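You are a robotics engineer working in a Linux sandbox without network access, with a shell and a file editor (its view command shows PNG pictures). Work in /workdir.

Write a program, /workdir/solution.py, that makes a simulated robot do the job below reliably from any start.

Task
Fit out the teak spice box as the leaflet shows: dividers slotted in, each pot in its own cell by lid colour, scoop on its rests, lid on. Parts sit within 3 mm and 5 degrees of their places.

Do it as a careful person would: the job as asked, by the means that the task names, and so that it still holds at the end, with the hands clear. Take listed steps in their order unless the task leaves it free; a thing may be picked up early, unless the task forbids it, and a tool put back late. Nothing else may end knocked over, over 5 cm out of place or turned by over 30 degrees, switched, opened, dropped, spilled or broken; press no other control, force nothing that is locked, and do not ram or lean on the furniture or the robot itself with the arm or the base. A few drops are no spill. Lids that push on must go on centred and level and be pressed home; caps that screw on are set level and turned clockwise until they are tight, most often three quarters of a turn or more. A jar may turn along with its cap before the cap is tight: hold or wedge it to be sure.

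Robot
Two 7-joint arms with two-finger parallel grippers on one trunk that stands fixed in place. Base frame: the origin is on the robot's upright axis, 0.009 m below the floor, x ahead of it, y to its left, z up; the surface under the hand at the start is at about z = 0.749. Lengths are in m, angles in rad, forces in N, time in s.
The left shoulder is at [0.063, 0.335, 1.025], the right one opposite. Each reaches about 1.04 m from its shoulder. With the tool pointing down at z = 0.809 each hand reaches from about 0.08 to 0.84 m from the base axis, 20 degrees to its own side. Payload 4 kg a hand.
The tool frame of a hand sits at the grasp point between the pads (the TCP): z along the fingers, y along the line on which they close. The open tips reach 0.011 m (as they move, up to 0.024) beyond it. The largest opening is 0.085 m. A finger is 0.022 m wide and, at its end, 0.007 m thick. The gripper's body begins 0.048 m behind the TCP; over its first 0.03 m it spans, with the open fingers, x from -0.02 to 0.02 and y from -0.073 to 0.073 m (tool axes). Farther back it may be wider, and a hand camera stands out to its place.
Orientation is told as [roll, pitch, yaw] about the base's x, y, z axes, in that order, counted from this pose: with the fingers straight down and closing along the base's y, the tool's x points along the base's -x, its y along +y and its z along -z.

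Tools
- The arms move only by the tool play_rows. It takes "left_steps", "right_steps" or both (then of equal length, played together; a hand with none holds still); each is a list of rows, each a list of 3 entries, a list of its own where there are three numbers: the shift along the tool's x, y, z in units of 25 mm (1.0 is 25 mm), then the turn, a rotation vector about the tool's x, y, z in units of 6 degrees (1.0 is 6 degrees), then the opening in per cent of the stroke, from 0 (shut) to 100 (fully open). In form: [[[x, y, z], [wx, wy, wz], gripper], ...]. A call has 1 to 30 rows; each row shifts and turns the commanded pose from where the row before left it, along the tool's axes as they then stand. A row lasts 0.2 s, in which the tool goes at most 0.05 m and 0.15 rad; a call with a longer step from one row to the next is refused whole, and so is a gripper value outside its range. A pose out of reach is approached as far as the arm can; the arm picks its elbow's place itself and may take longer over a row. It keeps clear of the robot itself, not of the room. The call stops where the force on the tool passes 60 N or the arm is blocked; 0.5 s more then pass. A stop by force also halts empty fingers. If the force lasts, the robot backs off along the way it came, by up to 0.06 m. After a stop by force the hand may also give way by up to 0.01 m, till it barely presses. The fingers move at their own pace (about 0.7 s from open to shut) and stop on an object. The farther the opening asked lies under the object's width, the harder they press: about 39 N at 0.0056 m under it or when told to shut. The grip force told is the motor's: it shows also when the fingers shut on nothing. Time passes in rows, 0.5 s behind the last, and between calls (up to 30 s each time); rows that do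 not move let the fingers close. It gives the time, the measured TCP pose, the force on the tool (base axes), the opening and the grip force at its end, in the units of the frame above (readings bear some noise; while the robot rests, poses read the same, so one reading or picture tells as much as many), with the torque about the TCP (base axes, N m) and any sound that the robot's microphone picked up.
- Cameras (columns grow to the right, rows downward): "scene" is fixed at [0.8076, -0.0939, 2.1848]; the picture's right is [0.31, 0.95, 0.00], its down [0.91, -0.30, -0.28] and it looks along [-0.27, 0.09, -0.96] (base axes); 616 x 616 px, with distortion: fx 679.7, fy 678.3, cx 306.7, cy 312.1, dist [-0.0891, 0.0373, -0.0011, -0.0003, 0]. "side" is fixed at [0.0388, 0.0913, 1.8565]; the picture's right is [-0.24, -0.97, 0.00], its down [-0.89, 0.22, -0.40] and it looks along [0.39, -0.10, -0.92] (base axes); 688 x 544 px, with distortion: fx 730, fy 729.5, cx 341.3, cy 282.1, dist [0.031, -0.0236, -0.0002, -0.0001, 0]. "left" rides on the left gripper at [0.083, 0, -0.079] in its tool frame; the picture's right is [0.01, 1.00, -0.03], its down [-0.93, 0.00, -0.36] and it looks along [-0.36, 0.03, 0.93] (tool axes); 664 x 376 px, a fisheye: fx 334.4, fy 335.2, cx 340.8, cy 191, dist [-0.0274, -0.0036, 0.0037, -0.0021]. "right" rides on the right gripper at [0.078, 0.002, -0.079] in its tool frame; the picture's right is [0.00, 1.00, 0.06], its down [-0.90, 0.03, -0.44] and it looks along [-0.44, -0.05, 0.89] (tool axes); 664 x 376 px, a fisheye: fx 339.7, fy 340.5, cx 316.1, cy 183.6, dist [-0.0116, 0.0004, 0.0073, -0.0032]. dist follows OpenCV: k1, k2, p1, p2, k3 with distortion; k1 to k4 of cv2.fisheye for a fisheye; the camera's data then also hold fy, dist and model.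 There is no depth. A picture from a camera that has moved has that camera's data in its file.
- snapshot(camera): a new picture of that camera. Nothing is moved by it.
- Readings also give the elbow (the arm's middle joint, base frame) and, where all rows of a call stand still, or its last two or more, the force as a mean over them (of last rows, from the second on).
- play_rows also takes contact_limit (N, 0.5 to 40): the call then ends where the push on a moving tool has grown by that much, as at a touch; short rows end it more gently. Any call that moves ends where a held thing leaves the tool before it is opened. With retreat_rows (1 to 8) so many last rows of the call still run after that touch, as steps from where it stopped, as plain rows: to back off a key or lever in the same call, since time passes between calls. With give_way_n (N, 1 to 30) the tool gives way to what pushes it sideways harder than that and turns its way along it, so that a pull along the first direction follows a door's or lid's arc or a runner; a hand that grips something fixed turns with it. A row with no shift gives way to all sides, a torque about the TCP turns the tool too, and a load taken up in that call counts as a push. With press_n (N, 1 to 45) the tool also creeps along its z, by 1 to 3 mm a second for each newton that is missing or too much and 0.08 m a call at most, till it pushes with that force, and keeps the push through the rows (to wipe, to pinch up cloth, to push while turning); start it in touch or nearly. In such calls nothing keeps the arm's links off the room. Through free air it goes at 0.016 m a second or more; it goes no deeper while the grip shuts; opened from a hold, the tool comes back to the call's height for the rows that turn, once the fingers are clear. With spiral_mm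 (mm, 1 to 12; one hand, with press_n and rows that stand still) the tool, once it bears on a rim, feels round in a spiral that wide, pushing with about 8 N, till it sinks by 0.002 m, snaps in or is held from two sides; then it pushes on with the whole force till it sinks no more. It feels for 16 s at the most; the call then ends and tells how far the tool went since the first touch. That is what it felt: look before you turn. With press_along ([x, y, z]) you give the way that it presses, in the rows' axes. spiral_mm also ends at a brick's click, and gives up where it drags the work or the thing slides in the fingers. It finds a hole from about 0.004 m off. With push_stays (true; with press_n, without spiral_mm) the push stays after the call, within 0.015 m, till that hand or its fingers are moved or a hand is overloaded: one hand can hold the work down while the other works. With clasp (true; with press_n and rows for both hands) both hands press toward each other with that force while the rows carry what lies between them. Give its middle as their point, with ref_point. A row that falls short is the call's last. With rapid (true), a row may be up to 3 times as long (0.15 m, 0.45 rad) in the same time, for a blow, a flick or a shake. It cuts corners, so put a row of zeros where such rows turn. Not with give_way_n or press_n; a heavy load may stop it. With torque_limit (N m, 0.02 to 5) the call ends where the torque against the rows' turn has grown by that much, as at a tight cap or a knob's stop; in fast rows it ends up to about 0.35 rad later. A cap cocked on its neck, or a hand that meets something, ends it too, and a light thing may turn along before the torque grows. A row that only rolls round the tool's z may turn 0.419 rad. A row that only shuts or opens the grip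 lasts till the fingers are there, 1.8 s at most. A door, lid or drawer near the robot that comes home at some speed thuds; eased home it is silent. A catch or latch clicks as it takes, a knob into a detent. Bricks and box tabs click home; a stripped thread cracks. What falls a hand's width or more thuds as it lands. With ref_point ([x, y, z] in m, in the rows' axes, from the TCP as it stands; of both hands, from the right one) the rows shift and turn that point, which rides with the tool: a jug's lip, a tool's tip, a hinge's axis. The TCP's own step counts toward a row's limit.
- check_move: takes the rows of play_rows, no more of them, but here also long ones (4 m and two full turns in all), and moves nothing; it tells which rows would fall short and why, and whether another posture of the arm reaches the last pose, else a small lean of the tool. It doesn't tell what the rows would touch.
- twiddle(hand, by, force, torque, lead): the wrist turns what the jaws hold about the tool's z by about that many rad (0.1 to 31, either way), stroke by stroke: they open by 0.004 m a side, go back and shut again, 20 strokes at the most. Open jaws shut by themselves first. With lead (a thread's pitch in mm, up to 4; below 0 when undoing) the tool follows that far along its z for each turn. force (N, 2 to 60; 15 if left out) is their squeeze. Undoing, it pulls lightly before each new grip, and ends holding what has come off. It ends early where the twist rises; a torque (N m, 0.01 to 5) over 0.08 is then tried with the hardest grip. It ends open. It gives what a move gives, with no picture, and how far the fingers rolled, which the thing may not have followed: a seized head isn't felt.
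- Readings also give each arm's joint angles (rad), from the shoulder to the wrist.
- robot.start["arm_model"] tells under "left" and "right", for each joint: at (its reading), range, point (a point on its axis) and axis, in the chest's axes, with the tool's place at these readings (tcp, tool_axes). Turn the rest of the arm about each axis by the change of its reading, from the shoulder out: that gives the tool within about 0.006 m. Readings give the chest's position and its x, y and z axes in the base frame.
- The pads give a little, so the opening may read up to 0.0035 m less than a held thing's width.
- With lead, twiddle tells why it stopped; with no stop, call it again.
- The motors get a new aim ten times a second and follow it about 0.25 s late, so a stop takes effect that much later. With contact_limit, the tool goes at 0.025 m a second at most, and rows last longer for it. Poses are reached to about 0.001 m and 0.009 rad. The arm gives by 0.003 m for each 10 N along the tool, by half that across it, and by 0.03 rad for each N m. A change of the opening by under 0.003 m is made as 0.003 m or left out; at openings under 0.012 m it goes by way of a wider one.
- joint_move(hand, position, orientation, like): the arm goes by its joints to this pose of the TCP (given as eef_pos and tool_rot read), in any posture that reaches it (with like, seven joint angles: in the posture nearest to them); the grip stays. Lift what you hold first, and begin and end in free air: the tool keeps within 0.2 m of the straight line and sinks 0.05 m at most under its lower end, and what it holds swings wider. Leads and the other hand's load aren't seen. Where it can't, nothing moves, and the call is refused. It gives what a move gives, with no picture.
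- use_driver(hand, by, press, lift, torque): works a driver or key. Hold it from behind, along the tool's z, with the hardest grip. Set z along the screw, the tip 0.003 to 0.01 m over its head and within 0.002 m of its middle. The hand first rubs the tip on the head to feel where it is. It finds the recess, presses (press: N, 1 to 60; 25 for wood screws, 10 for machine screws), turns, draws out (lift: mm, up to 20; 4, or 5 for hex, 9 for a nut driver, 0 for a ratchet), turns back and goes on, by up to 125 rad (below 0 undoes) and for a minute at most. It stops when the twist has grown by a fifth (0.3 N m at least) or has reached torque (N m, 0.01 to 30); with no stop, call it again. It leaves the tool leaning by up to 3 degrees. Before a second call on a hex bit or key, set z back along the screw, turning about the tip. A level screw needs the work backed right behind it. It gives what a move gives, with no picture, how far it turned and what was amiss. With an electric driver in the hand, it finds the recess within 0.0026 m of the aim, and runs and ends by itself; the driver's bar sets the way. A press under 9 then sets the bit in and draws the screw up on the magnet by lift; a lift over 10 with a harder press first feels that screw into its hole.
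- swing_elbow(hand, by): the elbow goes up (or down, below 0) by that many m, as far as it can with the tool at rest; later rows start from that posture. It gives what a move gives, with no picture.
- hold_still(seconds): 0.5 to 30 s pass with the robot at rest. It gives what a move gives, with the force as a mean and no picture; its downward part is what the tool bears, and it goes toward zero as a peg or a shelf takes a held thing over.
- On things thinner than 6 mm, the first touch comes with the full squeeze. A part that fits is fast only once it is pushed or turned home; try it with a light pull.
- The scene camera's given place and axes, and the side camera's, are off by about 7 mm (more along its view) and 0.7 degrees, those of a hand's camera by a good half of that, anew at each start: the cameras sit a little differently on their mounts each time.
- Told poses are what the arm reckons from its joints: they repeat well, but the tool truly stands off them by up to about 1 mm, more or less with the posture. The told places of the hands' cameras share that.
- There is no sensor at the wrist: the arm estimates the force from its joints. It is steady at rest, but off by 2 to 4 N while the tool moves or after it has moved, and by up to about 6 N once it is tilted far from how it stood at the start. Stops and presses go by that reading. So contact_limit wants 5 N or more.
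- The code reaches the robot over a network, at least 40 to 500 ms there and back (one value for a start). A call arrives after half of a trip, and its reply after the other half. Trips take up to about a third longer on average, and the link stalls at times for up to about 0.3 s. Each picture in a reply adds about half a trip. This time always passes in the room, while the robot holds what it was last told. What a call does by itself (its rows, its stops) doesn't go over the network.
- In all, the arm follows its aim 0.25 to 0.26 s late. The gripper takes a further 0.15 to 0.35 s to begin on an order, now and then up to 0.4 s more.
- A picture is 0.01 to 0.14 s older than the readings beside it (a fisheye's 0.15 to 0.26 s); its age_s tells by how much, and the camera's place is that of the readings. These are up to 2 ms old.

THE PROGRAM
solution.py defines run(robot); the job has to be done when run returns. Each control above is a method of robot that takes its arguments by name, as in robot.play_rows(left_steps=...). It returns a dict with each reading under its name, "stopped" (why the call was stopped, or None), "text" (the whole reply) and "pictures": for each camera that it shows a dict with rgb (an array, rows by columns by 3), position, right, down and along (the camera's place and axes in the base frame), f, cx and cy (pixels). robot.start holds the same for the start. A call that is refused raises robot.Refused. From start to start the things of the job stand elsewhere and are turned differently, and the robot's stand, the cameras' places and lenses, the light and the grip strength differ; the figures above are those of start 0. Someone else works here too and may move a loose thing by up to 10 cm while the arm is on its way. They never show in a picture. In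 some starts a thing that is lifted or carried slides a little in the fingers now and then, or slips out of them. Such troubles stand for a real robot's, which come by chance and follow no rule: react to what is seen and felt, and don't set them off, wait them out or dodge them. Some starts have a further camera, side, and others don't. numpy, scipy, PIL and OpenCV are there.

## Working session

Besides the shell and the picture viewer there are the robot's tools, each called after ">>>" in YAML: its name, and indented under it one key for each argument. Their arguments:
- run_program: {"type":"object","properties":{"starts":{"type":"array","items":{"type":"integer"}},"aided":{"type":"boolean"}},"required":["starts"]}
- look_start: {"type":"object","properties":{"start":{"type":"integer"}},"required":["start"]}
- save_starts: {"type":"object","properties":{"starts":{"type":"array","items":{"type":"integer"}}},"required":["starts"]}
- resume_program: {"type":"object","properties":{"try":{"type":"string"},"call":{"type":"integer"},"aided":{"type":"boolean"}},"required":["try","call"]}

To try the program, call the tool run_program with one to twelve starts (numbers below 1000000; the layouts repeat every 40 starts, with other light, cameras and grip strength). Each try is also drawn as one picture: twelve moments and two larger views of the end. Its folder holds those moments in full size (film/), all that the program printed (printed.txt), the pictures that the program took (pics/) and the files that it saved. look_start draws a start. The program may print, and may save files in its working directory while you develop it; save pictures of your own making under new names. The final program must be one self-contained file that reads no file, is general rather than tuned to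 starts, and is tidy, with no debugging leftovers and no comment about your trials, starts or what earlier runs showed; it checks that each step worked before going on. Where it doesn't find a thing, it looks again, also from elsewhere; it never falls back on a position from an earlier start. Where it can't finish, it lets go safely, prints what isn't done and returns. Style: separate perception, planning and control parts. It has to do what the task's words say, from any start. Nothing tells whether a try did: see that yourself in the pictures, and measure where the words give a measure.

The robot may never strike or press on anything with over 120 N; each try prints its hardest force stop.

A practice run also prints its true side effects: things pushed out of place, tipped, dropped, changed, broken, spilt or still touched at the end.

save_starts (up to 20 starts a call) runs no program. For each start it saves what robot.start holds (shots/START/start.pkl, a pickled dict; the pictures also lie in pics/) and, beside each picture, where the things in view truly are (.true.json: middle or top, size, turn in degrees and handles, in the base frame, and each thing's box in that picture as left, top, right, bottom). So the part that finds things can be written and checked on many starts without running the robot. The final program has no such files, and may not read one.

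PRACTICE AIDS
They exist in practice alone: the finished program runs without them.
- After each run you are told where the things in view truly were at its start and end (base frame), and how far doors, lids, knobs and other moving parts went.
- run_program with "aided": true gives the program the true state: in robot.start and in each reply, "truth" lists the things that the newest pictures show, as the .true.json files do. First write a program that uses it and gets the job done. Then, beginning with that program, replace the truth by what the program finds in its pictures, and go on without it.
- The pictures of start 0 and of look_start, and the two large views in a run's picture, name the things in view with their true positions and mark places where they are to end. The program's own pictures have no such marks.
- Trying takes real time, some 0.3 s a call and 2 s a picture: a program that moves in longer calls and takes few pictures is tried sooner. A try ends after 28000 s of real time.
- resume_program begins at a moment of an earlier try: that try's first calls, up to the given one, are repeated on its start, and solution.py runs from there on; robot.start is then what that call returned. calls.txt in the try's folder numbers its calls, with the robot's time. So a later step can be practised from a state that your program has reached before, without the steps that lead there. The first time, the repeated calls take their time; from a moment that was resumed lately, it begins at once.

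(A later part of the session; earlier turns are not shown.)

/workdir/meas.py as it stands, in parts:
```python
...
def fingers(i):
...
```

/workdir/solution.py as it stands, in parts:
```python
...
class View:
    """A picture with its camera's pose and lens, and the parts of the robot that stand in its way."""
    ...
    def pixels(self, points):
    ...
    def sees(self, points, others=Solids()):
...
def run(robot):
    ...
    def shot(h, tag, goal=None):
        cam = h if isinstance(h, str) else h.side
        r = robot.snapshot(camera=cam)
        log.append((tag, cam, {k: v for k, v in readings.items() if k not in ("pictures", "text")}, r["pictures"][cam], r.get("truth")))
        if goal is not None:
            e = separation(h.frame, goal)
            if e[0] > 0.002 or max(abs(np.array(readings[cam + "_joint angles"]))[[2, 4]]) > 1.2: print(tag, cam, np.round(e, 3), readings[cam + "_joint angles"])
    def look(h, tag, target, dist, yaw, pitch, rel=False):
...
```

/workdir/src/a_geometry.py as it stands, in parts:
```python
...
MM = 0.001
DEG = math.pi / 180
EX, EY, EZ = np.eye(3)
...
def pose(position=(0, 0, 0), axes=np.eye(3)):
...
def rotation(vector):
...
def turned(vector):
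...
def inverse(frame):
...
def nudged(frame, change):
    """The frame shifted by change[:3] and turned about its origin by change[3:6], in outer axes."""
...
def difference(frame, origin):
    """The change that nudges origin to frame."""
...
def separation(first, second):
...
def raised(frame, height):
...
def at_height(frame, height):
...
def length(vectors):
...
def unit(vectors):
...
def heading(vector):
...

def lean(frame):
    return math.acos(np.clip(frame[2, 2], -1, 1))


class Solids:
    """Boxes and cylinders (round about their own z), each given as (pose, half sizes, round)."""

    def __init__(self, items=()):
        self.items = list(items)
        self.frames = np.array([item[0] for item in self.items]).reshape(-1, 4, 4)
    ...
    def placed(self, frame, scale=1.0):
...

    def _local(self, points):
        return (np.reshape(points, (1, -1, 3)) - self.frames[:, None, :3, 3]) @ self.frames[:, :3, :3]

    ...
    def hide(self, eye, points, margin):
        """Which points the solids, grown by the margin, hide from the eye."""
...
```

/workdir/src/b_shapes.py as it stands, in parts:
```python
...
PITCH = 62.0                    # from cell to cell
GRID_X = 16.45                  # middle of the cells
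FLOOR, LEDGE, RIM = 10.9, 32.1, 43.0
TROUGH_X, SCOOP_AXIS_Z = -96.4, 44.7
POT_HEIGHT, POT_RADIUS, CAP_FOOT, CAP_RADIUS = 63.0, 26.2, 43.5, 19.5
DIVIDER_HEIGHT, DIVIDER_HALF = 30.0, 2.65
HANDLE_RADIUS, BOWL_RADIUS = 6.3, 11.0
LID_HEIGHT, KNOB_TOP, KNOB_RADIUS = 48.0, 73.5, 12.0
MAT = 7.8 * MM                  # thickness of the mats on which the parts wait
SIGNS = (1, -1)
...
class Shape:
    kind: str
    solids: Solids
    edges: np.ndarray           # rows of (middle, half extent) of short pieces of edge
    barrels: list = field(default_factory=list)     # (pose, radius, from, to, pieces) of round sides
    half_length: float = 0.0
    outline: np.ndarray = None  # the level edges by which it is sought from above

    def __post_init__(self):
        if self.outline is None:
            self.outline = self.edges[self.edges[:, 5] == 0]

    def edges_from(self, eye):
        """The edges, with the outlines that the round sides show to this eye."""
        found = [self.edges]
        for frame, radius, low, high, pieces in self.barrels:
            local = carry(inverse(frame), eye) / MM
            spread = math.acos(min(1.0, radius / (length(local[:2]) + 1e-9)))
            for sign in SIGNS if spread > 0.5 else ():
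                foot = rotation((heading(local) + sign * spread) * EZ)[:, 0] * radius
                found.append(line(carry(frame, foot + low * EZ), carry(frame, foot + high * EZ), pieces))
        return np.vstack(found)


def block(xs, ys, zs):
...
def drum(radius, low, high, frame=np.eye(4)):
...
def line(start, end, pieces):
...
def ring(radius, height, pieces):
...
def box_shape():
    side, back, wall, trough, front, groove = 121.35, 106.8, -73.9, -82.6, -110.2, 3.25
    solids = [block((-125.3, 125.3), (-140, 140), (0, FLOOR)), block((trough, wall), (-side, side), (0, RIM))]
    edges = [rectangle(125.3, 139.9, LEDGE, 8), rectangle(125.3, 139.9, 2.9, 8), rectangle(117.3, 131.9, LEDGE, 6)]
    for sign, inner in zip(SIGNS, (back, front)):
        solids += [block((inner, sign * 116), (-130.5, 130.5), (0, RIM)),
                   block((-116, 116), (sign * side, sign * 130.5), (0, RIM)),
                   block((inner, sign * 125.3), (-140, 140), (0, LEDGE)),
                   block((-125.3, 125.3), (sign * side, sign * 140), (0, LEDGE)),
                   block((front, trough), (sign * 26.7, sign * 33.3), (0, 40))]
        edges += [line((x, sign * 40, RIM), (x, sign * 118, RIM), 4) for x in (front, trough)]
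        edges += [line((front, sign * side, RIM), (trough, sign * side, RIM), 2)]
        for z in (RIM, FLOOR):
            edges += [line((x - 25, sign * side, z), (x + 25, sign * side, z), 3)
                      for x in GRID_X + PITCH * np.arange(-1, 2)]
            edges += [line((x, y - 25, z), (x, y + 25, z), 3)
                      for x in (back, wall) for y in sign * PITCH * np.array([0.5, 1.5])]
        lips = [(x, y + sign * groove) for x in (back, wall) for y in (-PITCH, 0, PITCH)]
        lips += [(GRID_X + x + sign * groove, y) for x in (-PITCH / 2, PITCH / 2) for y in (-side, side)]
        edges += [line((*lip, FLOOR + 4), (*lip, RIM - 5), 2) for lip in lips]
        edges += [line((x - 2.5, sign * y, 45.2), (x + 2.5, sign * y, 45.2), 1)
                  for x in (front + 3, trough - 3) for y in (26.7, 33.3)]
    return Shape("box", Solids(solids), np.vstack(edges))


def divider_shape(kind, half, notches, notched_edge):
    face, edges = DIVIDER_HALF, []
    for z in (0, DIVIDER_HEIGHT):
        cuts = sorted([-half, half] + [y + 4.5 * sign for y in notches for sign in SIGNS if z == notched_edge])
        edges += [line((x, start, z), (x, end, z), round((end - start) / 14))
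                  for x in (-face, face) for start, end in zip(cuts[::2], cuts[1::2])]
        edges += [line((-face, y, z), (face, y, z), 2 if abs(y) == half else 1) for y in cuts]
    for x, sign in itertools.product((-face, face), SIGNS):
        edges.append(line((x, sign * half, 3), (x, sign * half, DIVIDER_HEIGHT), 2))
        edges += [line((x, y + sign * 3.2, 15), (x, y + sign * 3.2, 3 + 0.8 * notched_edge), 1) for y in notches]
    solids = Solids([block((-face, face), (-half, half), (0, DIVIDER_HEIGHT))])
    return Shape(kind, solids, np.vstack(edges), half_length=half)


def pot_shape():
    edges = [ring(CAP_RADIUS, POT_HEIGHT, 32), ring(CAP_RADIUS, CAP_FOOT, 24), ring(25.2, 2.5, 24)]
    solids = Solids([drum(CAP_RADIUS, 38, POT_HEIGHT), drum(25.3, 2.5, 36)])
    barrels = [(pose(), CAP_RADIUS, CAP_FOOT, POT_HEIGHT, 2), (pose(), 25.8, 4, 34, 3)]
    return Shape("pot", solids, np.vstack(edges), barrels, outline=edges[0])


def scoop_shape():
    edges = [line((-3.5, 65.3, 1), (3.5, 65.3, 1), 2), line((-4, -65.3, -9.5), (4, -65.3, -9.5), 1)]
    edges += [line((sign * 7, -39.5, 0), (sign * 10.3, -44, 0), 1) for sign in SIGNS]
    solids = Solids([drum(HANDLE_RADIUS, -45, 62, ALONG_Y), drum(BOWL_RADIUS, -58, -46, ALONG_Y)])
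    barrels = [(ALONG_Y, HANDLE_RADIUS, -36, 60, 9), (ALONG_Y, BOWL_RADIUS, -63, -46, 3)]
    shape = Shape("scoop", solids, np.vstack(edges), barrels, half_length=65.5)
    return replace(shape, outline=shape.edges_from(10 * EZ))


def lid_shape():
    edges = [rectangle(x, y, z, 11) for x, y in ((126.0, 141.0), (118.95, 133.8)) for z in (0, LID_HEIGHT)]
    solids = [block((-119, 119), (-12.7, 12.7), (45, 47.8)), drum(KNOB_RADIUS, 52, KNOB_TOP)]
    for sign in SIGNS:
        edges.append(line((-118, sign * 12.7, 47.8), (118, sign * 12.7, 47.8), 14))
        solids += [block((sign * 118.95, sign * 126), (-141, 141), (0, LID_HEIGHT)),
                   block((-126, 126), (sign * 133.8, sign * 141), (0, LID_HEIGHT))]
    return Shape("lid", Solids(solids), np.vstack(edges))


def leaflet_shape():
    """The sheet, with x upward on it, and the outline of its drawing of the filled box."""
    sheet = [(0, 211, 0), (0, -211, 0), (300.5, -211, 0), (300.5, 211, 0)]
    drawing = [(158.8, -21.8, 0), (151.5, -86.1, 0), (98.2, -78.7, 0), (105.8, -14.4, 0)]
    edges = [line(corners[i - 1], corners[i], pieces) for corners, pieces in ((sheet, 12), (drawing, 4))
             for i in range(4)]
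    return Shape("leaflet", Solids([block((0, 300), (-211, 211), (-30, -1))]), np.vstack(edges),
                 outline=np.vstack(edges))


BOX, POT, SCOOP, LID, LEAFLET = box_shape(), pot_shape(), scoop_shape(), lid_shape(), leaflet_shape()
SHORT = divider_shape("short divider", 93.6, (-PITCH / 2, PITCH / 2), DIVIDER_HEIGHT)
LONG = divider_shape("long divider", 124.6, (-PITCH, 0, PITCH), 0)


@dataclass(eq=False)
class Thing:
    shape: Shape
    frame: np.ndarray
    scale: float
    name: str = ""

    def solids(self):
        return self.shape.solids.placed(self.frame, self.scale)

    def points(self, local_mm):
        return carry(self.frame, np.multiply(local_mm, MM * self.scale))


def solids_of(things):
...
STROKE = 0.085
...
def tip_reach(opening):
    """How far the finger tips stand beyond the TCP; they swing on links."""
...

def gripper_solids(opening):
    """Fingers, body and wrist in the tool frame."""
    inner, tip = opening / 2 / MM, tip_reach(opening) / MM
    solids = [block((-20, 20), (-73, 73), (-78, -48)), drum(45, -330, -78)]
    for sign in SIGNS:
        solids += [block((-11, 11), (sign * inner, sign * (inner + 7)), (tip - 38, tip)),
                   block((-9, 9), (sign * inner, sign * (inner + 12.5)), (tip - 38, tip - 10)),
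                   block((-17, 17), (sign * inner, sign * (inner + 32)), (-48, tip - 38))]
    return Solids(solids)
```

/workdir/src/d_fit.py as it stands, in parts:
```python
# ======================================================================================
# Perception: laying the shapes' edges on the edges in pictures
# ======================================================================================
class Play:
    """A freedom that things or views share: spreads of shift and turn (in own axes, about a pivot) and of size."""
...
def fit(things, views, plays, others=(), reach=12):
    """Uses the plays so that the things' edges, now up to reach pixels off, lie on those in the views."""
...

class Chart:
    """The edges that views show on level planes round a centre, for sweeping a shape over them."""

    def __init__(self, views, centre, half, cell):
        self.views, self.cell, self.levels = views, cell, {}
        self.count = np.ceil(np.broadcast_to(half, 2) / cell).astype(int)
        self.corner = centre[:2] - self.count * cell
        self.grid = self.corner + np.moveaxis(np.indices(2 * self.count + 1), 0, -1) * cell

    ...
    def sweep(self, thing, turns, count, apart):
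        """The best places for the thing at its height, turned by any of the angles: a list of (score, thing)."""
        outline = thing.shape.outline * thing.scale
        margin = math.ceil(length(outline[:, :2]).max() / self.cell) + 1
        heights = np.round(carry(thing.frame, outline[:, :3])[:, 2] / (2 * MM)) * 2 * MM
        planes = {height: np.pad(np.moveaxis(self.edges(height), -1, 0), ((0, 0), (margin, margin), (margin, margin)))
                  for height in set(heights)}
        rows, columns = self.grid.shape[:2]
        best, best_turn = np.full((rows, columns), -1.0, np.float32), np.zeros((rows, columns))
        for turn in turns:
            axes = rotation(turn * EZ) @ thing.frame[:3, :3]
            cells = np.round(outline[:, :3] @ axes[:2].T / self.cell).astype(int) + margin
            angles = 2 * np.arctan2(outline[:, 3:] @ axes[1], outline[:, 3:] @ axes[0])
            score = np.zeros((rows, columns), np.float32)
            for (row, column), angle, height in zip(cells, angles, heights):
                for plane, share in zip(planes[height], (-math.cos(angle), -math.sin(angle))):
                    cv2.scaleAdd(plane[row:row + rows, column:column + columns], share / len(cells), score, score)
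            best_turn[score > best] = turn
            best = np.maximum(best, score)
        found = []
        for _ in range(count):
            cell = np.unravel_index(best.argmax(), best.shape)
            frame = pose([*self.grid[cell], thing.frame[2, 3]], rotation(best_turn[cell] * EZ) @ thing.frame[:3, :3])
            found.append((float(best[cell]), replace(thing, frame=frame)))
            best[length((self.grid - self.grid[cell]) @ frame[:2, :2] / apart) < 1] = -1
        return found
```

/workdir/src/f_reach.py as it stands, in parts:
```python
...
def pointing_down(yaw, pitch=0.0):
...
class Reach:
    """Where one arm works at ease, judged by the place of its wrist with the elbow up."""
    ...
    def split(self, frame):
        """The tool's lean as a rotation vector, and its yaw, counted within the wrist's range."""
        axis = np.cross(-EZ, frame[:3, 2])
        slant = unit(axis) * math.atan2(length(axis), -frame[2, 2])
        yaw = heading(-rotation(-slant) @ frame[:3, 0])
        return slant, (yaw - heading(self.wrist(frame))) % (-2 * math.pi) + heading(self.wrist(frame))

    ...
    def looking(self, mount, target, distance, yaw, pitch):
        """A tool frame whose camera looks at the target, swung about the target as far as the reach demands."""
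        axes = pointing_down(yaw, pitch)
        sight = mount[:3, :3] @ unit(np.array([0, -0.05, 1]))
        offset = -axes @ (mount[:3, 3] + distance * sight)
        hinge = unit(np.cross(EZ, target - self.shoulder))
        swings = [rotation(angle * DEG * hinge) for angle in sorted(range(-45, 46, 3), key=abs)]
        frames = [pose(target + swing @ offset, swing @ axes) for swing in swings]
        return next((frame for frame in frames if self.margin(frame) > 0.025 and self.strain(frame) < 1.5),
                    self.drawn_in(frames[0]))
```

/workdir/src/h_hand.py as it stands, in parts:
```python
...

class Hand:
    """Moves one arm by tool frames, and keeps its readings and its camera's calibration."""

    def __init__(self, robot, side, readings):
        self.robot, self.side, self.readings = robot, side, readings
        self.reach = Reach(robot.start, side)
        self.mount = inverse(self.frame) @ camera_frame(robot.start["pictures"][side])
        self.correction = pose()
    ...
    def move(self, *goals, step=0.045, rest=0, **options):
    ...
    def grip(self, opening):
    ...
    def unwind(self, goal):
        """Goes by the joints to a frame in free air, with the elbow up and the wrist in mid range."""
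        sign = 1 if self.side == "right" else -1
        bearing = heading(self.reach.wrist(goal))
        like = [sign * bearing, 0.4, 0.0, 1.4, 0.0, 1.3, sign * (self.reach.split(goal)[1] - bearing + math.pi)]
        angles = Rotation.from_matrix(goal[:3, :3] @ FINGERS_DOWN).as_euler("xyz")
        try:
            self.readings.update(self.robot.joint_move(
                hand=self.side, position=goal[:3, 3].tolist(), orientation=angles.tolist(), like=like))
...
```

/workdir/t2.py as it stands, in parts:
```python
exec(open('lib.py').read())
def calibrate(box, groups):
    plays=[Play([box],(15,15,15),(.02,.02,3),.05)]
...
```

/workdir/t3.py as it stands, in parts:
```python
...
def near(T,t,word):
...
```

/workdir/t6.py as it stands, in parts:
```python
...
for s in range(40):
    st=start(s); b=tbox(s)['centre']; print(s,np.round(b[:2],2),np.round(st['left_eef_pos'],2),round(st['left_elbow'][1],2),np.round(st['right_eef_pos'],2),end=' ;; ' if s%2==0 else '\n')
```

```bash
cd /workdir && python - <<'EOF'
p='/workdir/src/b_shapes.py'; s=open(p).read()
s=s.replace('''    half_length: float = 0.0
    outline: np.ndarray = None  # the level edges by which it is sought from above

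    def __post_init__(self):
        if self.outline is None:
            self.outline = self.edges[self.edges[:, 5] == 0]

''','''
''')
s=s.replace('''    barrels: list = field''','''    core: np.ndarray            # a line of such pieces through its inside
    barrels: list = field''')
s=s.replace('''return Shape("box", Solids(solids), np.vstack(edges))''','''return Shape("box", Solids(solids), np.vstack(edges), line((0, -130, 5), (0, 130, 5), 9))''')
s=s.replace('''np.vstack(edges), half_length=half)''','''np.vstack(edges), line((0, -half, 15), (0, half, 15), 20))''')
s=s.replace('''np.vstack(edges), barrels, outline=edges[0])''','''np.vstack(edges), line((0, 0, 0), (0, 0, POT_HEIGHT), 7), barrels)''')
s=s.replace('''    shape = Shape("scoop", solids, np.vstack(edges), barrels, half_length=65.5)
    return replace(shape, outline=shape.edges_from(10 * EZ))
''','''    return Shape("scoop", solids, np.vstack(edges), line((0, -65, 0), (0, 65, 0), 9), barrels)
''')
s=s.replace('''return Shape("lid", Solids(solids), np.vstack(edges))''','''return Shape("lid", Solids(solids), np.vstack(edges), line((-126, 0, 46), (126, 0, 46), 9))''')
s=s.replace('''    return Shape("leaflet", Solids([block((0, 300), (-211, 211), (-30, -1))]), np.vstack(edges),
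                 outline=np.vstack(edges))
''','''    solids = Solids([block((0, 300), (-211, 211), (-30, -1))])
    return Shape("leaflet", solids, np.vstack(edges), line((0, 0, 0), (300, 0, 0), 5))
''')
s=s.replace('''LONG = divider_shape("long divider", 124.6, (-PITCH, 0, PITCH), 0)
''','''LONG = divider_shape("long divider", 124.6, (-PITCH, 0, PITCH), 0)
KIT = {LID: 1, POT: 12, LONG: 2, SHORT: 3, SCOOP: 1}

LID_COLOURS = {"black": (68, 66, 66), "blue": (68, 108, 185), "brown": (132, 90, 64), "green": (65, 135, 68),
               "grey": (165, 163, 163), "orange": (235, 128, 42), "pink": (232, 158, 175), "purple": (120, 78, 152),
               "red": (205, 52, 48), "teal": (52, 145, 145), "white": (240, 238, 238), "yellow": (240, 210, 45)}
''')
s=s.replace('''    name: str = ""

    def solids(self):''','''    colour: np.ndarray = None
    label: str = ""

    @property
    def middle(self):
        return self.core().mean(0)

    def core(self):
        return carry(self.frame, self.shape.core[:, :3] * self.scale)

    def solids(self):''')
i=s.index('def gripper_solids')
s=s[:i]+'''def finger_solids(opening):
    inner, tip, solids = opening / 2 / MM, tip_reach(opening) / MM, []
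    for sign in SIGNS:
        solids += [block((-11, 11), (sign * inner, sign * (inner + 7)), (tip - 38, tip)),
                   block((-9, 9), (sign * inner, sign * (inner + 12.5)), (tip - 38, tip - 10)),
                   block((-17, 17), (sign * inner, sign * (inner + 32)), (-48, tip - 38))]
    return Solids(solids)


WRIST_SOLIDS = Solids([block((-20, 20), (-73, 73), (-78, -48)), drum(45, -330, -78),
                       block((40, 105), (-25, 25), (-115, -65))])
'''
open(p,'w').write(s)

p='/workdir/src/a_geometry.py'; s=open(p).read()
s=s.replace('''    def _local(self, points):''','''    def near(self, point, radius):
        gaps = length(self.frames[:, :3, 3] - point) - length(self.half[:, 0])
        return Solids(itertools.compress(self.items, gaps < radius))

    def skin(self):
        """Points on the solids' surfaces."""
        found = []
        for frame, half, is_round in self.items:
            counts = np.clip(np.ceil(half / (2.5 * MM)), 2, 7).astype(int)
            grid = np.stack(np.meshgrid(*[np.linspace(-1, 1, count) for count in counts]), -1).reshape(-1, 3)
            grid = grid[np.abs(grid).max(1) == 1]
            if is_round:
                grid[:, :2] = unit(grid[:, :2]) * np.abs(grid[:, :2]).max(1, keepdims=True)
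            found.append(carry(frame, grid * half))
        return np.vstack(found)

    def _local(self, points):''')
s=s.replace('''def lean(frame):
    return math.acos(np.clip(frame[2, 2], -1, 1))
''','''def lean(frame):
    return math.acos(np.clip(frame[2, 2], -1, 1))


def swing(source, target):
    """The shortest turn from one direction to another, as a rotation vector."""
    axis = np.cross(source, target)
    return unit(axis) * math.atan2(length(axis), np.dot(source, target))
''')
open(p,'w').write(s)

p='/workdir/src/f_reach.py'; s=open(p).read()
s=s.replace('''        axis = np.cross(-EZ, frame[:3, 2])
        slant = unit(axis) * math.atan2(length(axis), -frame[2, 2])
''','''        slant = swing(-EZ, frame[:3, 2])
''')
s=s.replace('''        swings = [rotation(angle * DEG * hinge) for angle in sorted(range(-45, 46, 3), key=abs)]
        frames = [pose(target + swing @ offset, swing @ axes) for swing in swings]
''','''        turns = [rotation(angle * DEG * hinge) for angle in sorted(range(-45, 46, 3), key=abs)]
        frames = [pose(target + turn @ offset, turn @ axes) for turn in turns]
''')
open(p,'w').write(s)

p='/workdir/src/d_fit.py'; s=open(p).read()
s=s.replace('''class Chart:''','''def outline(thing):
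    """The edges by which a thing is sought from above, as points from its origin and extents."""
    edges = thing.shape.edges_from(10 * thing.frame[2, :3]) * thing.scale
    points, extents = edges[:, :3] @ thing.frame[:3, :3].T, edges[:, 3:] @ thing.frame[:3, :3].T
    hidden = thing.solids().hide(thing.middle + 100 * EZ, points + thing.frame[:3, 3], -0.3 * MM)
    kept = ~hidden & (np.abs(unit(extents)[:, 2]) < 0.9)
    if thing.shape is POT and lean(thing.frame) < 0.1:
        kept &= points[:, 2] > points[:, 2].max() - MM
    return points[kept], extents[kept]


class Chart:''')
s=s.replace('''        outline = thing.shape.outline * thing.scale
        margin = math.ceil(length(outline[:, :2]).max() / self.cell) + 1
        heights = np.round(carry(thing.frame, outline[:, :3])[:, 2] / (2 * MM)) * 2 * MM
''','''        points, extents = outline(thing)
        margin = math.ceil(length(points).max() / self.cell) + 1
        heights = np.round((points[:, 2] + thing.frame[2, 3]) / (2 * MM)) * 2 * MM
''')
s=s.replace('''            axes = rotation(turn * EZ) @ thing.frame[:3, :3]
            cells = np.round(outline[:, :3] @ axes[:2].T / self.cell).astype(int) + margin
            angles = 2 * np.arctan2(outline[:, 3:] @ axes[1], outline[:, 3:] @ axes[0])
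''','''            cells = np.round(points @ rotation(turn * EZ)[:2].T / self.cell).astype(int) + margin
            angles = 2 * (np.arctan2(extents[:, 1], extents[:, 0]) + turn)
''')
open(p,'w').write(s)

p='/workdir/src/h_hand.py'; s=open(p).read()
s=s.replace('''    def solids(self):
        return gripper_solids(self.width).placed(self.frame)
''','''    def fingers(self):
        return finger_solids(self.width).placed(self.frame)

    def arm(self):
        """The gripper's body, the wrist and the forearm."""
        elbow, wrist = np.array(self.readings[self.side + "_elbow"]), self.reach.shoulder + self.reach.wrist(self.frame)
        forearm = drum(50, 0, length(wrist - elbow) / MM, pose(elbow, rotation(swing(EZ, wrist - elbow))))
        return WRIST_SOLIDS.placed(self.frame) + Solids([forearm])
''')
s=s.replace('''        sign = 1 if self.side == "right" else -1
        bearing = heading(self.reach.wrist(goal))
        like = [sign * bearing, 0.4, 0.0, 1.4, 0.0, 1.3, sign * (self.reach.split(goal)[1] - bearing + math.pi)]
''','''        bearing = heading(self.reach.wrist(goal))
        roll = self.reach.split(goal)[1] - bearing + math.pi
        like = np.array([-self.sign * bearing, 0.4, 0.0, 1.4, 0.0, 1.3, -self.sign * roll])
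        like = (like + ELBOW_IN[self.side] * np.array([0.65, 0, 1, 0, -0.35, 0, 0.35])).tolist()
''')
s=s.replace('''class Hand:''','''ELBOW_IN = {"left": 0.8, "right": 0.0}      # twist of the upper arm; a wall rack hangs beside the left one


class Hand:''')
s=s.replace('''        self.reach = Reach(robot.start, side)
''','''        self.sign = 1 if side == "left" else -1
        self.reach = Reach(robot.start, side)
''')
open(p,'w').write(s)
EOF
cat > src/e_scene.py <<'EOF'


# ======================================================================================
# Perception: the things on the table
# ======================================================================================

TABLE_GUESS = 0.742
SURE = {BOX: 0.48, POT: 0.48, SHORT: 0.6, LONG: 0.6, SCOOP: 0.48, LID: 0.5, LEAFLET: 0.65}     # least support


def resting_play(thing, shift, turn, tilt):
    """The freedom of a thing that lies on something, in level axes through the top of its core."""
    core = thing.core()
    top = core[core[:, 2] > core[:, 2].max() - 3 * MM].mean(0)
    level = pose(top, rotation(heading(np.cross(thing.frame[:3, 1], EZ)) * EZ))
    return Play([thing], shift, (*np.broadcast_to(tilt, 2), turn), pivot=inverse(thing.frame) @ level)


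def find_box(views, centre, half):
    """The box as the best of the views shows it, its size still rough; or None."""
    found = []
    for view in views:
        chart = Chart([view], centre, half, 3 * MM)
        guesses = [chart.sweep(Thing(BOX, pose(TABLE_GUESS * EZ), scale), np.arange(-36, 37, 3) * DEG, 1, 0.03)[0]
                   for scale in np.arange(0.82, 1.08, 0.035)]
        score, box = max(guesses, key=lambda guess: guess[0])
        if fit([box], [view], [Play([box], (4, 4, 2), (0, 0, 1.5), 0.02)]).support(box) > SURE[BOX]:
            found.append((score, box))
    return max(found, key=lambda guess: guess[0])[1] if found else None


def calibrate(box, views):
    """Fits the box and its size together with how each camera really sits. Gives the cameras' corrections, or None."""
    mounts = {camera: Play([view for view in views if view.camera == camera], (4, 4, 15), 0.5)
              for camera in sorted({view.camera for view in views})}
    plays = [Play([box], 15, (0.02, 0.02, 3), 0.05), *mounts.values()]
    for view in views:
        told = view.frame
        fit([box], [view], [Play([view], (7, 7, 12), 0.5)], reach=round(8 / length(view.eye - box.middle)))
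        plays.append(Play([view], 0.3, 0.05))
        plays[-1].used[:6] = difference(inverse(told) @ view.frame, pose()) / plays[-1].spread[:6]
    for _ in range(2):
        match = fit([box], views, plays, reach=3)
    strays = [length(play.used) for play in plays[1 + len(mounts):]]
    if min(match.support(box, view) for view in views) < 0.8 * SURE[BOX] or max(strays) > 8:
        return None
    return {camera: nudged(pose(), play.used * play.spread) for camera, play in mounts.items()}


def name_colours(colours):
    """Gives each colour a lid colour of its own. Also tells how far the worst one is off."""
    colours, known = np.array(colours), np.array(list(LID_COLOURS.values()), float)
    if len(colours) > 8:
        colours = (colours - colours.mean(0)) / colours.std(0) * known.std(0) + known.mean(0)
    gaps = colours[:, None] - known
    costs = length(gaps - 0.6 * gaps.mean(-1, keepdims=True))
    rows, columns = linear_sum_assignment(costs ** 2)
    return [list(LID_COLOURS)[column] for column in columns], costs[rows, columns].max()


def colour_at(points, views, others=Solids()):
    """The colour that the views mostly show at the points; the brighter views may hold glare and count less."""
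    seen = [(view, view.sees(points, others)) for view in views]
    enough = max(mask.sum() for _, mask in seen) / 2
    found = [np.median(view.colours(view.pixels(points[mask])), 0) for view, mask in seen if mask.sum() > enough]
    return np.mean(sorted(found, key=min)[:(len(found) + 1) // 2], 0) if found else np.full(3, 128.0)


class Scene:
    """What is known of the box, the leaflet and the parts."""

    def __init__(self, box):
        self.box, self.leaflet, self.parts = box, None, []

    @property
    def table(self):
        return self.box.frame[2, 3]

    def others(self, thing=None):
        return [other for other in (self.box, self.leaflet, *self.parts) if other not in (None, thing)]

    def of_shape(self, shape):
        return [part for part in self.parts if part.shape is shape]

    def missing(self):
        return {shape: count - len(self.of_shape(shape)) for shape, count in KIT.items()
                if count > len(self.of_shape(shape))}

    def is_in_box(self, part):
        return bool((np.abs(carry(inverse(self.box.frame), part.middle)[:2]) < 0.122 * self.box.scale).all())

    def move_box(self, frame, held=None):
        """Takes the box to be at the frame, with all that lies in it."""
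        for part in self.parts:
            if part is not held and self.is_in_box(part):
                part.frame = frame @ inverse(self.box.frame) @ part.frame
        self.box.frame = frame

    def find_leaflet(self, views):
        chart = Chart(views, self.box.middle + 0.25 * EX, (0.3, 0.48), 3 * MM)
        standing = Thing(LEAFLET, pose((self.table + 5 * MM) * EZ, rotation(-60 * DEG * EY)), 1.0)
        for _, leaflet in chart.sweep(standing, np.arange(-36, 37, 2) * DEG, 4, (0.015, 0.03)):
            if fit([leaflet], views, [Play([leaflet], 6, 2, 0.005)], reach=16).support(leaflet) > SURE[LEAFLET]:
                self.leaflet = leaflet
                return True
        return False

    def read_leaflet(self, view):
        """The lid colours of the filled box in the leaflet: rows from the back, each from the right; or None."""
        lids = [np.array([146.4, -74.0, 0]) + np.array([[-12.41, 1.86], [1.86, 13.92], [0, 0]]) @ cell
                for cell in itertools.product(range(3), range(4))]
        spots = [self.leaflet.points(lid + ring(1.5, 0, 8)[:, :3] / MM) for lid in lids]
        names, worst = name_colours([colour_at(spot, [view]) for spot in spots])
        return names if worst < 50 and view.sees(np.vstack(spots)).all() else None

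    def track(self, thing, views, shift=(2.5, 2.5, 1.0)):
        """Brings a resting thing's pose up to date. Tells whether it is there; None if the views don't show."""
        trial = replace(thing)
        tilt = {POT: 1.5, SHORT: (0.3, 1.5), LONG: (0.3, 1.5), SCOOP: 1.0, LID: 0.3, BOX: 0.02}[thing.shape]
        match = fit([trial], views, [resting_play(trial, shift, 1.0, tilt)], self.others(thing), reach=16)
        if len(match.found(trial)) < 12:
            return None
        if match.support(trial) < 0.9 * SURE[thing.shape]:
            return False
        if thing is self.box:
            self.move_box(trial.frame)
        thing.frame = trial.frame
        return True

    def seek_box(self, views):
        chart = Chart(views, self.box.middle, 0.34, 3 * MM)
        for _, box in chart.sweep(self.box, np.arange(-45, 46, 3) * DEG, 3, 0.03):
            if fit([box], views, [Play([box], (4, 4, 0.3), (0, 0, 1.5))]).support(box) > 0.7 * SURE[BOX]:
                self.move_box(box.frame)
                return bool(self.track(self.box, views))
        return False

    def seek(self, shapes, views, centre, half, fallen):
        """Looks round the centre for missing parts of the shapes, standing as they came or also fallen over."""
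        chart = Chart(views, centre, half, 1.5 * MM)
        for shape in shapes:
            wanted = self.missing().get(shape, 0)
            found = [self._examine(part, views) for part in self._guesses(chart, shape, wanted, fallen) if wanted]
            for support, part in sorted(found, key=lambda item: -item[0]):
                if shape in self.missing() and support > SURE[shape] and not self._is_taken(part):
                    self._add(part, views)

    def _guesses(self, chart, shape, wanted, fallen):
        size = self.box.scale * MM
        rests = [pose((MAT + (15.5 * size if shape is SCOOP else 0)) * EZ)]
        if fallen:
            lying = {POT: [pose(POT_RADIUS * size * EZ, rotation(90 * DEG * EY))], SCOOP: [pose(8.5 * size * EZ)],
                     LID: []}.get(shape, [pose(DIVIDER_HALF * size * EZ, rotation(90 * DEG * EY))])
            rests += [raised(rests[0], -MAT)] + [raised(rest, height) for rest in lying for height in (0, MAT)]
        step = {POT: 8, LID: 3, SCOOP: 2}.get(shape, 1.2)
        apart = {POT: 0.025, LID: 0.05, SCOOP: (0.008, 0.03)}.get(shape, (0.005, 0.06))
        for rest in rests if wanted else ():
            span = 180 if fallen or shape is SCOOP else 45
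            turns = [0] if shape is POT and lean(rest) < 0.1 else np.arange(-span, span, step) * DEG
            for _, part in chart.sweep(Thing(shape, raised(rest, self.table), self.box.scale), turns, wanted + 4, apart):
                yield part

    def _examine(self, part, views):
        if self._is_taken(part):
            return 0.0, part
        shift, tilt = {POT: ((2, 2, 3), 6), LID: (2.5, 0.8)}.get(part.shape, ((2, 5, 2), (1, 2)))
        play = resting_play(part, shift, 4 if part.shape is POT else 1, tilt)
        return fit([part], views, [play], self.others(), reach=10).support(part), part

    def _is_taken(self, part):
        return (solids_of(self.others(part)).distance(part.core()) < 1.5 * MM).mean() > 0.35

    def _add(self, part, views):
        self.parts.append(part)
        if part.shape is POT:
            rings = [(13, 64), (17, 64)] if lean(part.frame) < 0.8 else [(20.5, 50), (20.5, 58)]
            points = part.points(np.vstack([ring(*size, 24) for size in rings])[:, :3] / MM)
            part.colour = colour_at(points, views, solids_of(self.others()))
            pots = self.of_shape(POT)
            for pot, name in zip(pots, name_colours([pot.colour for pot in pots])[0]):
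                pot.label = name
EOF
cat > src/g_plan.py <<'EOF'


# ======================================================================================
# Planning: places and grasps
# ======================================================================================

@dataclass(eq=False)
class Place:
    """Where a part belongs in the box, and how far above that it starts to enter (mm at scale 1)."""
    shape: Shape
    position: tuple
    entry: float
    title: str
    label: str = ""

    def frame(self, box):
        return pose(box.points(self.position), box.frame[:3, :3])

    def suits(self, part):
        return part.shape is self.shape and part.label == self.label

    def misfit(self, part, box):
        return separation(part.frame, nearest_twin(self.frame(box), part))


def places(colours):
    """The leaflet's steps in their order."""
    shorts = [Place(SHORT, (GRID_X, y, FLOOR), RIM - FLOOR, f"{name} short divider")
              for name, y in (("right", -PITCH), ("middle", 0), ("left", PITCH))]
    longs = [Place(LONG, (GRID_X + x, 0, FLOOR), RIM - FLOOR, f"{name} long divider")
             for name, x in (("back", PITCH / 2), ("front", -PITCH / 2))]
    pots = [Place(POT, (GRID_X + (1 - row) * PITCH, (column - 1.5) * PITCH, FLOOR), RIM - FLOOR, f"{name} pot", name)
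            for (row, column), name in zip(itertools.product(range(3), range(4)), colours)]
    return shorts + longs + pots + [Place(SCOOP, (TROUGH_X, 0, SCOOP_AXIS_Z), 8, "scoop"),
                                    Place(LID, (0, 0, LEDGE), RIM - LEDGE, "lid")]


def twins(frame, shape):
    """The poses in which a part of the shape fills a place."""
    turns = {POT: range(0, 360, 15), SHORT: (90, 270), SCOOP: (0,)}.get(shape, (0, 180))
    return [frame @ turned(turn * DEG * EZ) for turn in turns]


def nearest_twin(frame, part):
    if part.shape is POT:
        return pose(frame[:3, 3], rotation(swing(part.frame[:3, 2], frame[:3, 2])) @ part.frame[:3, :3])
    return min(twins(frame, part.shape), key=lambda twin: separation(twin, part.frame)[1])


def grip_width(part):
    return 2 * {POT: CAP_RADIUS, SCOOP: HANDLE_RADIUS, LID: KNOB_RADIUS}.get(part.shape, DIVIDER_HALF) * part.scale * MM


def holds(part):
    """Ways to hold the part, the best first: (cost, the tool's frame in the part's)."""
    if part.shape is POT:
        spots, spins, tilts = [(0, 0, POT_HEIGHT - 16)], (0,), range(-50, 51, 10)
    elif part.shape is LID:
        spots, spins, tilts = [(0, 0, KNOB_TOP - 21)], range(0, 360, 30), range(-30, 31, 10)
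    elif part.shape is SCOOP:
        spots, spins, tilts = [(0, 0, -4)], (90, 270), range(-20, 21, 10)
    else:
        spots = [(abs(along) / 80 + (17 - depth) / 12, along, DIVIDER_HEIGHT - depth)
                 for along in (0, 12, -12, 24, -24, 31, -31, 48, -48) for depth in (17, 12, 9)]
        spins, tilts = (90, 270), range(-40, 41, 10)
    found = []
    for (cost, along, lowest), spin, tilt in itertools.product(spots, spins, tilts):
        axes = pointing_down(spin * DEG, tilt * DEG)
        tips = np.array([0, along, lowest]) * part.scale * MM + 8 * MM * abs(math.sin(tilt * DEG)) * EZ
        tips += 6 * MM * axes[:, 2] * [1, 1, 0]
        found.append((cost + (tilt / 35) ** 2, pose(tips - tip_reach(grip_width(part)) * axes[:, 2], axes)))
    return sorted(found, key=lambda item: item[0])


def backed_off(frame, distance):
    """The tool's frame drawn back as nearly upward as the planes of its pads allow."""
    return pose(distance * unit(EZ - frame[2, 1] * frame[:3, 1])) @ frame


@dataclass
class Stance:
    """A frame of the tool at a part, with the gap that each finger leaves to it when open."""
    cost: float
    frame: np.ndarray = None
    gap: float = 0.0


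@dataclass
class Transfer:
    cost: float
    side: str = ""
    part: Thing = None
    take: Stance = None
    put: Stance = None


class GraspPlanner:
    """Chooses how one hand takes a part and puts it down, by the arm's ease and the room round the fingers."""

    GAPS = np.array([9, 6, 4, 2.5]) * MM
    LIFT = 0.09

    def __init__(self, scene, part, side, reach):
        self.part, self.side, self.reach = part, side, reach
        table = Solids([block((-2000, 2000), (-2000, 2000), (-100, 0))]).placed(pose(scene.table * EZ))
        self.obstacles = solids_of(scene.others(part)) + table
        self.wrist = WRIST_SOLIDS.skin()
        self.fingers = [finger_solids(grip_width(part) + 2 * gap).skin() for gap in self.GAPS]

    def plan(self, goals):
        best = Transfer(math.inf)
        starts = twins(self.part.frame, POT) if self.part.shape is POT else [self.part.frame]
        for cost, hold in holds(self.part):
            if cost >= best.cost:
                break
            put = self.best_stance([goal @ hold for goal in goals], best.cost - cost, 3.5 * MM)
            take = self.best_stance([start @ hold for start in starts], best.cost - cost - put.cost, 6 * MM)
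            if cost + take.cost + put.cost < best.cost:
                best = Transfer(cost + take.cost + put.cost, self.side, self.part, take, put)
        return best

    def best_stance(self, frames, limit, wanted_room):
        best = Stance(math.inf)
        for effort, frame in sorted(((self._effort(frame), frame) for frame in frames), key=lambda item: item[0]):
            if not effort < min(best.cost, limit):
                break
            room, gap = self._room(frame, wanted_room)
            cost = effort + 8 * max(0.0, 1 - room / wanted_room) ** 2 if room > -MM else math.inf
            if cost < best.cost:
                best = Stance(cost, frame, gap)
        return best

    def _effort(self, frame):
        if frame[2, 2] > -0.45:
            return math.inf
        roll = self.reach.split(frame)[1] - heading(self.reach.wrist(frame)) + math.pi
        strain = max(self.reach.strain(frame), self.reach.strain(raised(frame, self.LIFT)))
        return 2 * strain + 0.1 * roll ** 2 + (1 + frame[2, 2])

    def _room(self, frame, wanted):
        """The least room on either side of the fingers, with the gap that makes it largest."""
        best = (-math.inf, 0.0)
        around_wrist = self.obstacles.near(frame[:3, 3], 0.2).distance(carry(frame, self.wrist)).min() / 2
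        close = self.obstacles.near(frame[:3, 3], 0.08)
        for gap, skin in zip(self.GAPS, self.fingers):
            if best[0] < min(gap, wanted, around_wrist) and gap <= 2 * wanted:
                best = max(best, (min(gap, around_wrist, close.distance(carry(frame, skin)).min()), gap))
        return best
EOF
cat > src/i_job.py <<'EOF'


# ======================================================================================
# Control: the job
# ======================================================================================

class Mishap(Exception):
    """A step did not go as planned."""


class Lookout:
    """Takes the pictures, and keeps the scene up to date from them."""

    def __init__(self, robot, hands):
        self.robot, self.hands, self.scene = robot, hands, None

    def other(self, hand):
        return self.hands["left" if hand.side == "right" else "right"]

    def snap(self, hand):
        picture = self.robot.snapshot(camera=hand.side)["pictures"][hand.side]
        other = self.other(hand)
        return View(picture, hand.side, hand.fingers() + other.fingers() + other.arm(), hand.correction)

    def aim(self, hand, target, distance, yaw, pitch):
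        """The frame for a look. The yaw (degrees) tells how far the camera stands from ahead toward its arm's side."""
        return hand.reach.looking(hand.mount, target, distance, (hand.sign * yaw - 180) * DEG, pitch * DEG)

    def look(self, hand, *aim):
        hand.opening = STROKE
        hand.move(self.aim(hand, *aim), rest=2)
        return self.snap(hand)

    def beside(self, hand, ahead, out):
        return self.scene.box.middle + [ahead, hand.sign * out, 0.02]

    def stand_aside(self, hand):
        hand.move(self.aim(hand, self.beside(hand, -0.05, 0.33), 0.36, 20, 20))

    def watch(self, hand):
        """Stands the hand where it sees the other one's work on the box from the side."""
        post = self.aim(hand, self.beside(hand, -0.17, 0.07), 0.34, 80, -15)
        if separation(post, hand.frame)[0] > 0.01:
            hand.opening = STROKE
            hand.move(post)

    def get_bearings(self):
        """Finds the box and calibrates both cameras on it."""
        middle = np.array([0.55, 0.0, TABLE_GUESS + 0.03])
        for attempt in range(3):
            posts = {hand: self.aim(hand, middle + [0.04 * attempt, 0.13 * hand.sign, 0], 0.45, 60, 12)
                     for hand in self.hands.values()}
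            for hand, post in posts.items():
                hand.move(pose(post[:3, 3], hand.frame[:3, :3]))
                hand.unwind(post)
            views = [self.snap(hand) for hand in posts]
            box = find_box(views, middle, 0.42)
            if box is None:
                continue
            self.scene = Scene(box)
            for hand in self.hands.values():
                self.stand_aside(self.other(hand))
                target = self.beside(hand, 0, 0)
                ahead = hand.sign * hand.reach.bearing(target) / DEG
                for distance, yaw, pitch in CALIBRATION_LOOKS:
                    views.append(self.look(hand, target, distance, ahead + yaw, pitch))
            corrections = calibrate(box, views)
            if corrections:
                for side, correction in corrections.items():
                    self.hands[side].correction = correction
                return views
        raise Mishap("the box was not found")

    def read_leaflet(self, views):
        self.scene.find_leaflet(views)
        for side, distance, yaw, pitch in LEAFLET_LOOKS:
            hand, leaflet = self.hands[side], self.scene.leaflet
            self.stand_aside(self.other(hand))
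            target = leaflet.points((130, -30, 0)) if leaflet else self.scene.box.middle + [0.25, 0, 0.11]
            view = self.look(hand, target, distance, yaw, pitch)
            colours = self.scene.find_leaflet([view]) and self.scene.read_leaflet(view)
            if colours:
                return colours
        raise Mishap("the leaflet could not be read")

    def survey(self, hand, centre, half, shapes):
        """Looks at an area from several sides: drops the parts that have gone and seeks the missing ones."""
        scene = self.scene
        if hand.sign * (centre - scene.box.middle)[1] < 0.2:
            self.stand_aside(self.other(hand))
        views = [self.look(hand, centre + ahead * EX, 0.35, yaw, pitch) for ahead, yaw, pitch in SURVEY_LOOKS]
        if scene.track(scene.box, views, (2.5, 2.5, 0.2)) is False and not scene.seek_box(views):
            print("the box is not where it was")
        for part in list(scene.parts):
            if (np.abs(part.middle - centre)[:2] < half).all() and scene.track(part, views) is False:
                scene.parts.remove(part)
        for fallen in (False, True):
            scene.seek(shapes, views, centre, np.add(half, 0.08), fallen)

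    def survey_mats(self):
        for side, shapes in (("right", (LID, SHORT)), ("left", (POT, LONG, SCOOP))):
            self.survey(self.hands[side], self.beside(self.hands[side], -0.05, 0.31), (0.25, 0.22), shapes)

    def search(self, first):
        """Surveys round a point, and then the whole table for as long as a part is missing."""
        box = self.scene.box
        areas = [first] + [box.middle + [-0.05, out, 0] for out in (0.3, -0.3, 0.0)]
        for centre in areas:
            hand = self.hands["left" if centre[1] > box.middle[1] else "right"]
            self.survey(hand, np.r_[centre[:2], self.scene.table + 0.03], 0.22, KIT)
            if not self.scene.missing():
                return


CALIBRATION_LOOKS = ((0.31, 125, -15), (0.21, 85, 20), (0.36, 30, 30), (0.22, -15, 0), (0.30, -65, -10))
LEAFLET_LOOKS = (("right", 0.34, -150, -20), ("right", 0.38, -120, -10), ("left", 0.36, 110, -10))
SURVEY_LOOKS = ((-0.03, -45, 15), (0.05, 0, 12), (-0.11, 15, 20), (-0.02, 70, 14))


class Handling:
    """One transfer of a part by one hand."""

    def __init__(self, lookout, transfer):
        self.lookout, self.scene, self.transfer = lookout, lookout.scene, transfer
        self.hand, self.part = lookout.hands[transfer.side], transfer.part
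        self.width = grip_width(self.part)
        self.in_hand = inverse(transfer.take.frame) @ self.part.frame

    def is_holding(self):
        return self.hand.opening < self.width and -0.0039 < self.hand.width - self.width < 0.003

    def check_hold(self, stopped=None):
        self.part.frame = self.hand.frame @ self.in_hand
        if not self.is_holding():
            raise Mishap("it is not between the fingers")
        if stopped:
            raise Mishap(stopped)

    def take(self):
        hand, stance = self.hand, self.transfer.take
        hand.opening = self.width + 2 * stance.gap
        over = backed_off(stance.frame, 0.035)
        stopped = hand.move(raised(over, 0.035), rest=2) or hand.move(over, step=0.02, rest=1)
        stopped = stopped or hand.move(stance.frame, step=0.004, contact_limit=7)
        if stopped:
            raise Mishap("the fingers met something on their way down")
        hand.grip(self.width - 0.008)
        self.in_hand = inverse(hand.frame) @ self.part.frame
        self.in_hand[1, 3] -= carry(inverse(hand.frame), stance.frame[:3, 3])[1]
        self.check_hold()

    def carry(self):
        """Lifts the part clear of what stands on its way, and takes it over its place."""
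        hand, start, goal = self.hand, self.hand.frame, self.transfer.put.frame
        level = self.scene.table + (FLOOR + POT_HEIGHT) * self.part.scale * MM + 0.012
        skin = self.part.shape.solids.placed(self.in_hand, self.part.scale).skin()
        high = [raised(frame, level - carry(frame, skin)[:, 2].min()) for frame in (start, goal)]
        self.check_hold(hand.move(raised(start, 0.012), step=0.004) or hand.move(*high, step=0.03))

    def measure(self, slack=1.0):
        """Sees how the part lies in the fingers and where the box is."""
        hand, scene, part = self.hand, self.scene, self.part
        watched = self.lookout.snap(self.lookout.other(hand))
        own = self.lookout.snap(hand)
        told = watched.frame
        pads = pose((tip_reach(self.width) - 0.008) * EZ)
        for wide in (slack, 4.0):
            box, part.frame, watched.frame = replace(scene.box), hand.frame @ self.in_hand, told
            plays = [Play([box], (1.5 * wide, 1.5 * wide, 0.7), (0.05, 0.05, 0.4 * wide)), Play([watched], 0.7, 0.1)]
            box_support = fit([box], [own, watched], plays, scene.others(scene.box), round(10 + 5 * wide)).support(box)
            grasp = Play([part], (2.5 * wide, 0.4, 2 * wide), (0.7, 2.5 * wide, 0.4), pivot=inverse(self.in_hand) @ pads)
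            match = fit([part], [own, watched], [grasp], scene.others(part), round(12 + 8 * wide))
            if box_support > 0.8 * SURE[BOX] and match.support(part) > 0.8 * SURE[part.shape]:
                scene.move_box(box.frame, part)
                self.in_hand = inverse(hand.frame) @ part.frame
                return
        part.frame = hand.frame @ self.in_hand
        raise Mishap("the part or the box is not seen as expected")

    def seat(self, place):
        """The tool's frame with the part in its place."""
        return nearest_twin(place.frame(self.scene.box), self.part) @ inverse(self.in_hand)

    def line_up(self, place, height):
        for _ in range(4):
            self.check_hold(self.hand.move(raised(self.seat(place), height), step=0.02, rest=1))
            self.measure()
            shift, turn = separation(self.hand.frame, raised(self.seat(place), height))
            if shift < 3 * MM and turn < 2 * DEG:
                return

    def insert(self, place):
        hand, entry = self.hand, place.entry * self.part.scale * MM
        hover = (POT_HEIGHT * self.part.scale * MM if self.part.shape is POT else entry) + 0.012
        for _ in range(3):
            self.line_up(place, hover)
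            seat = self.seat(place)
            self.check_hold(hand.move(raised(seat, hover), rest=1))
            end = 2.5 * MM if self.part.shape is SCOOP else -2 * MM
            heights = np.r_[np.arange(hover, entry + 0.003, -0.005)[1:], np.arange(entry + 0.003, end, -0.002), end]
            hand.play([raised(seat, height) for height in heights], contact_limit=8)
            self.check_hold()
            if (hand.frame - seat)[2, 3] < max(end, 0) + 1.5 * MM:
                return
        raise Mishap("it does not go in")

    def let_go(self, gap):
        self.hand.grip(max(self.width + 2 * gap, 0.0125))
        over = backed_off(self.hand.frame, 0.03)
        self.hand.move(over, step=0.01)
        self.hand.move(raised(over, 0.04), rest=1)

    def break_off(self):
        """Ends the transfer safely: a part that is still held goes back to where it was taken."""
        hand, home = self.hand, self.transfer.take.frame
        if self.is_holding():
            level = max(hand.frame[2, 3], home[2, 3] + 0.09)
            hand.move(at_height(hand.frame, level), at_height(home, level), raised(home, 0.03), step=0.03)
            hand.move(home, step=0.002, contact_limit=7)
            self.part.frame = hand.frame @ self.in_hand
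        self.let_go(self.transfer.take.gap)


class Job:
    ATTEMPTS = 4

    def __init__(self, robot):
        readings = dict(robot.start)
        self.hands = {side: Hand(robot, side, readings) for side in ("right", "left")}
        self.lookout = Lookout(robot, self.hands)
        self.places = []

    @property
    def scene(self):
        return self.lookout.scene

    def work(self):
        self.places = places(self.lookout.read_leaflet(self.lookout.get_bearings()))
        self.lookout.survey_mats()
        for place in self.places:
            self.fill(place)

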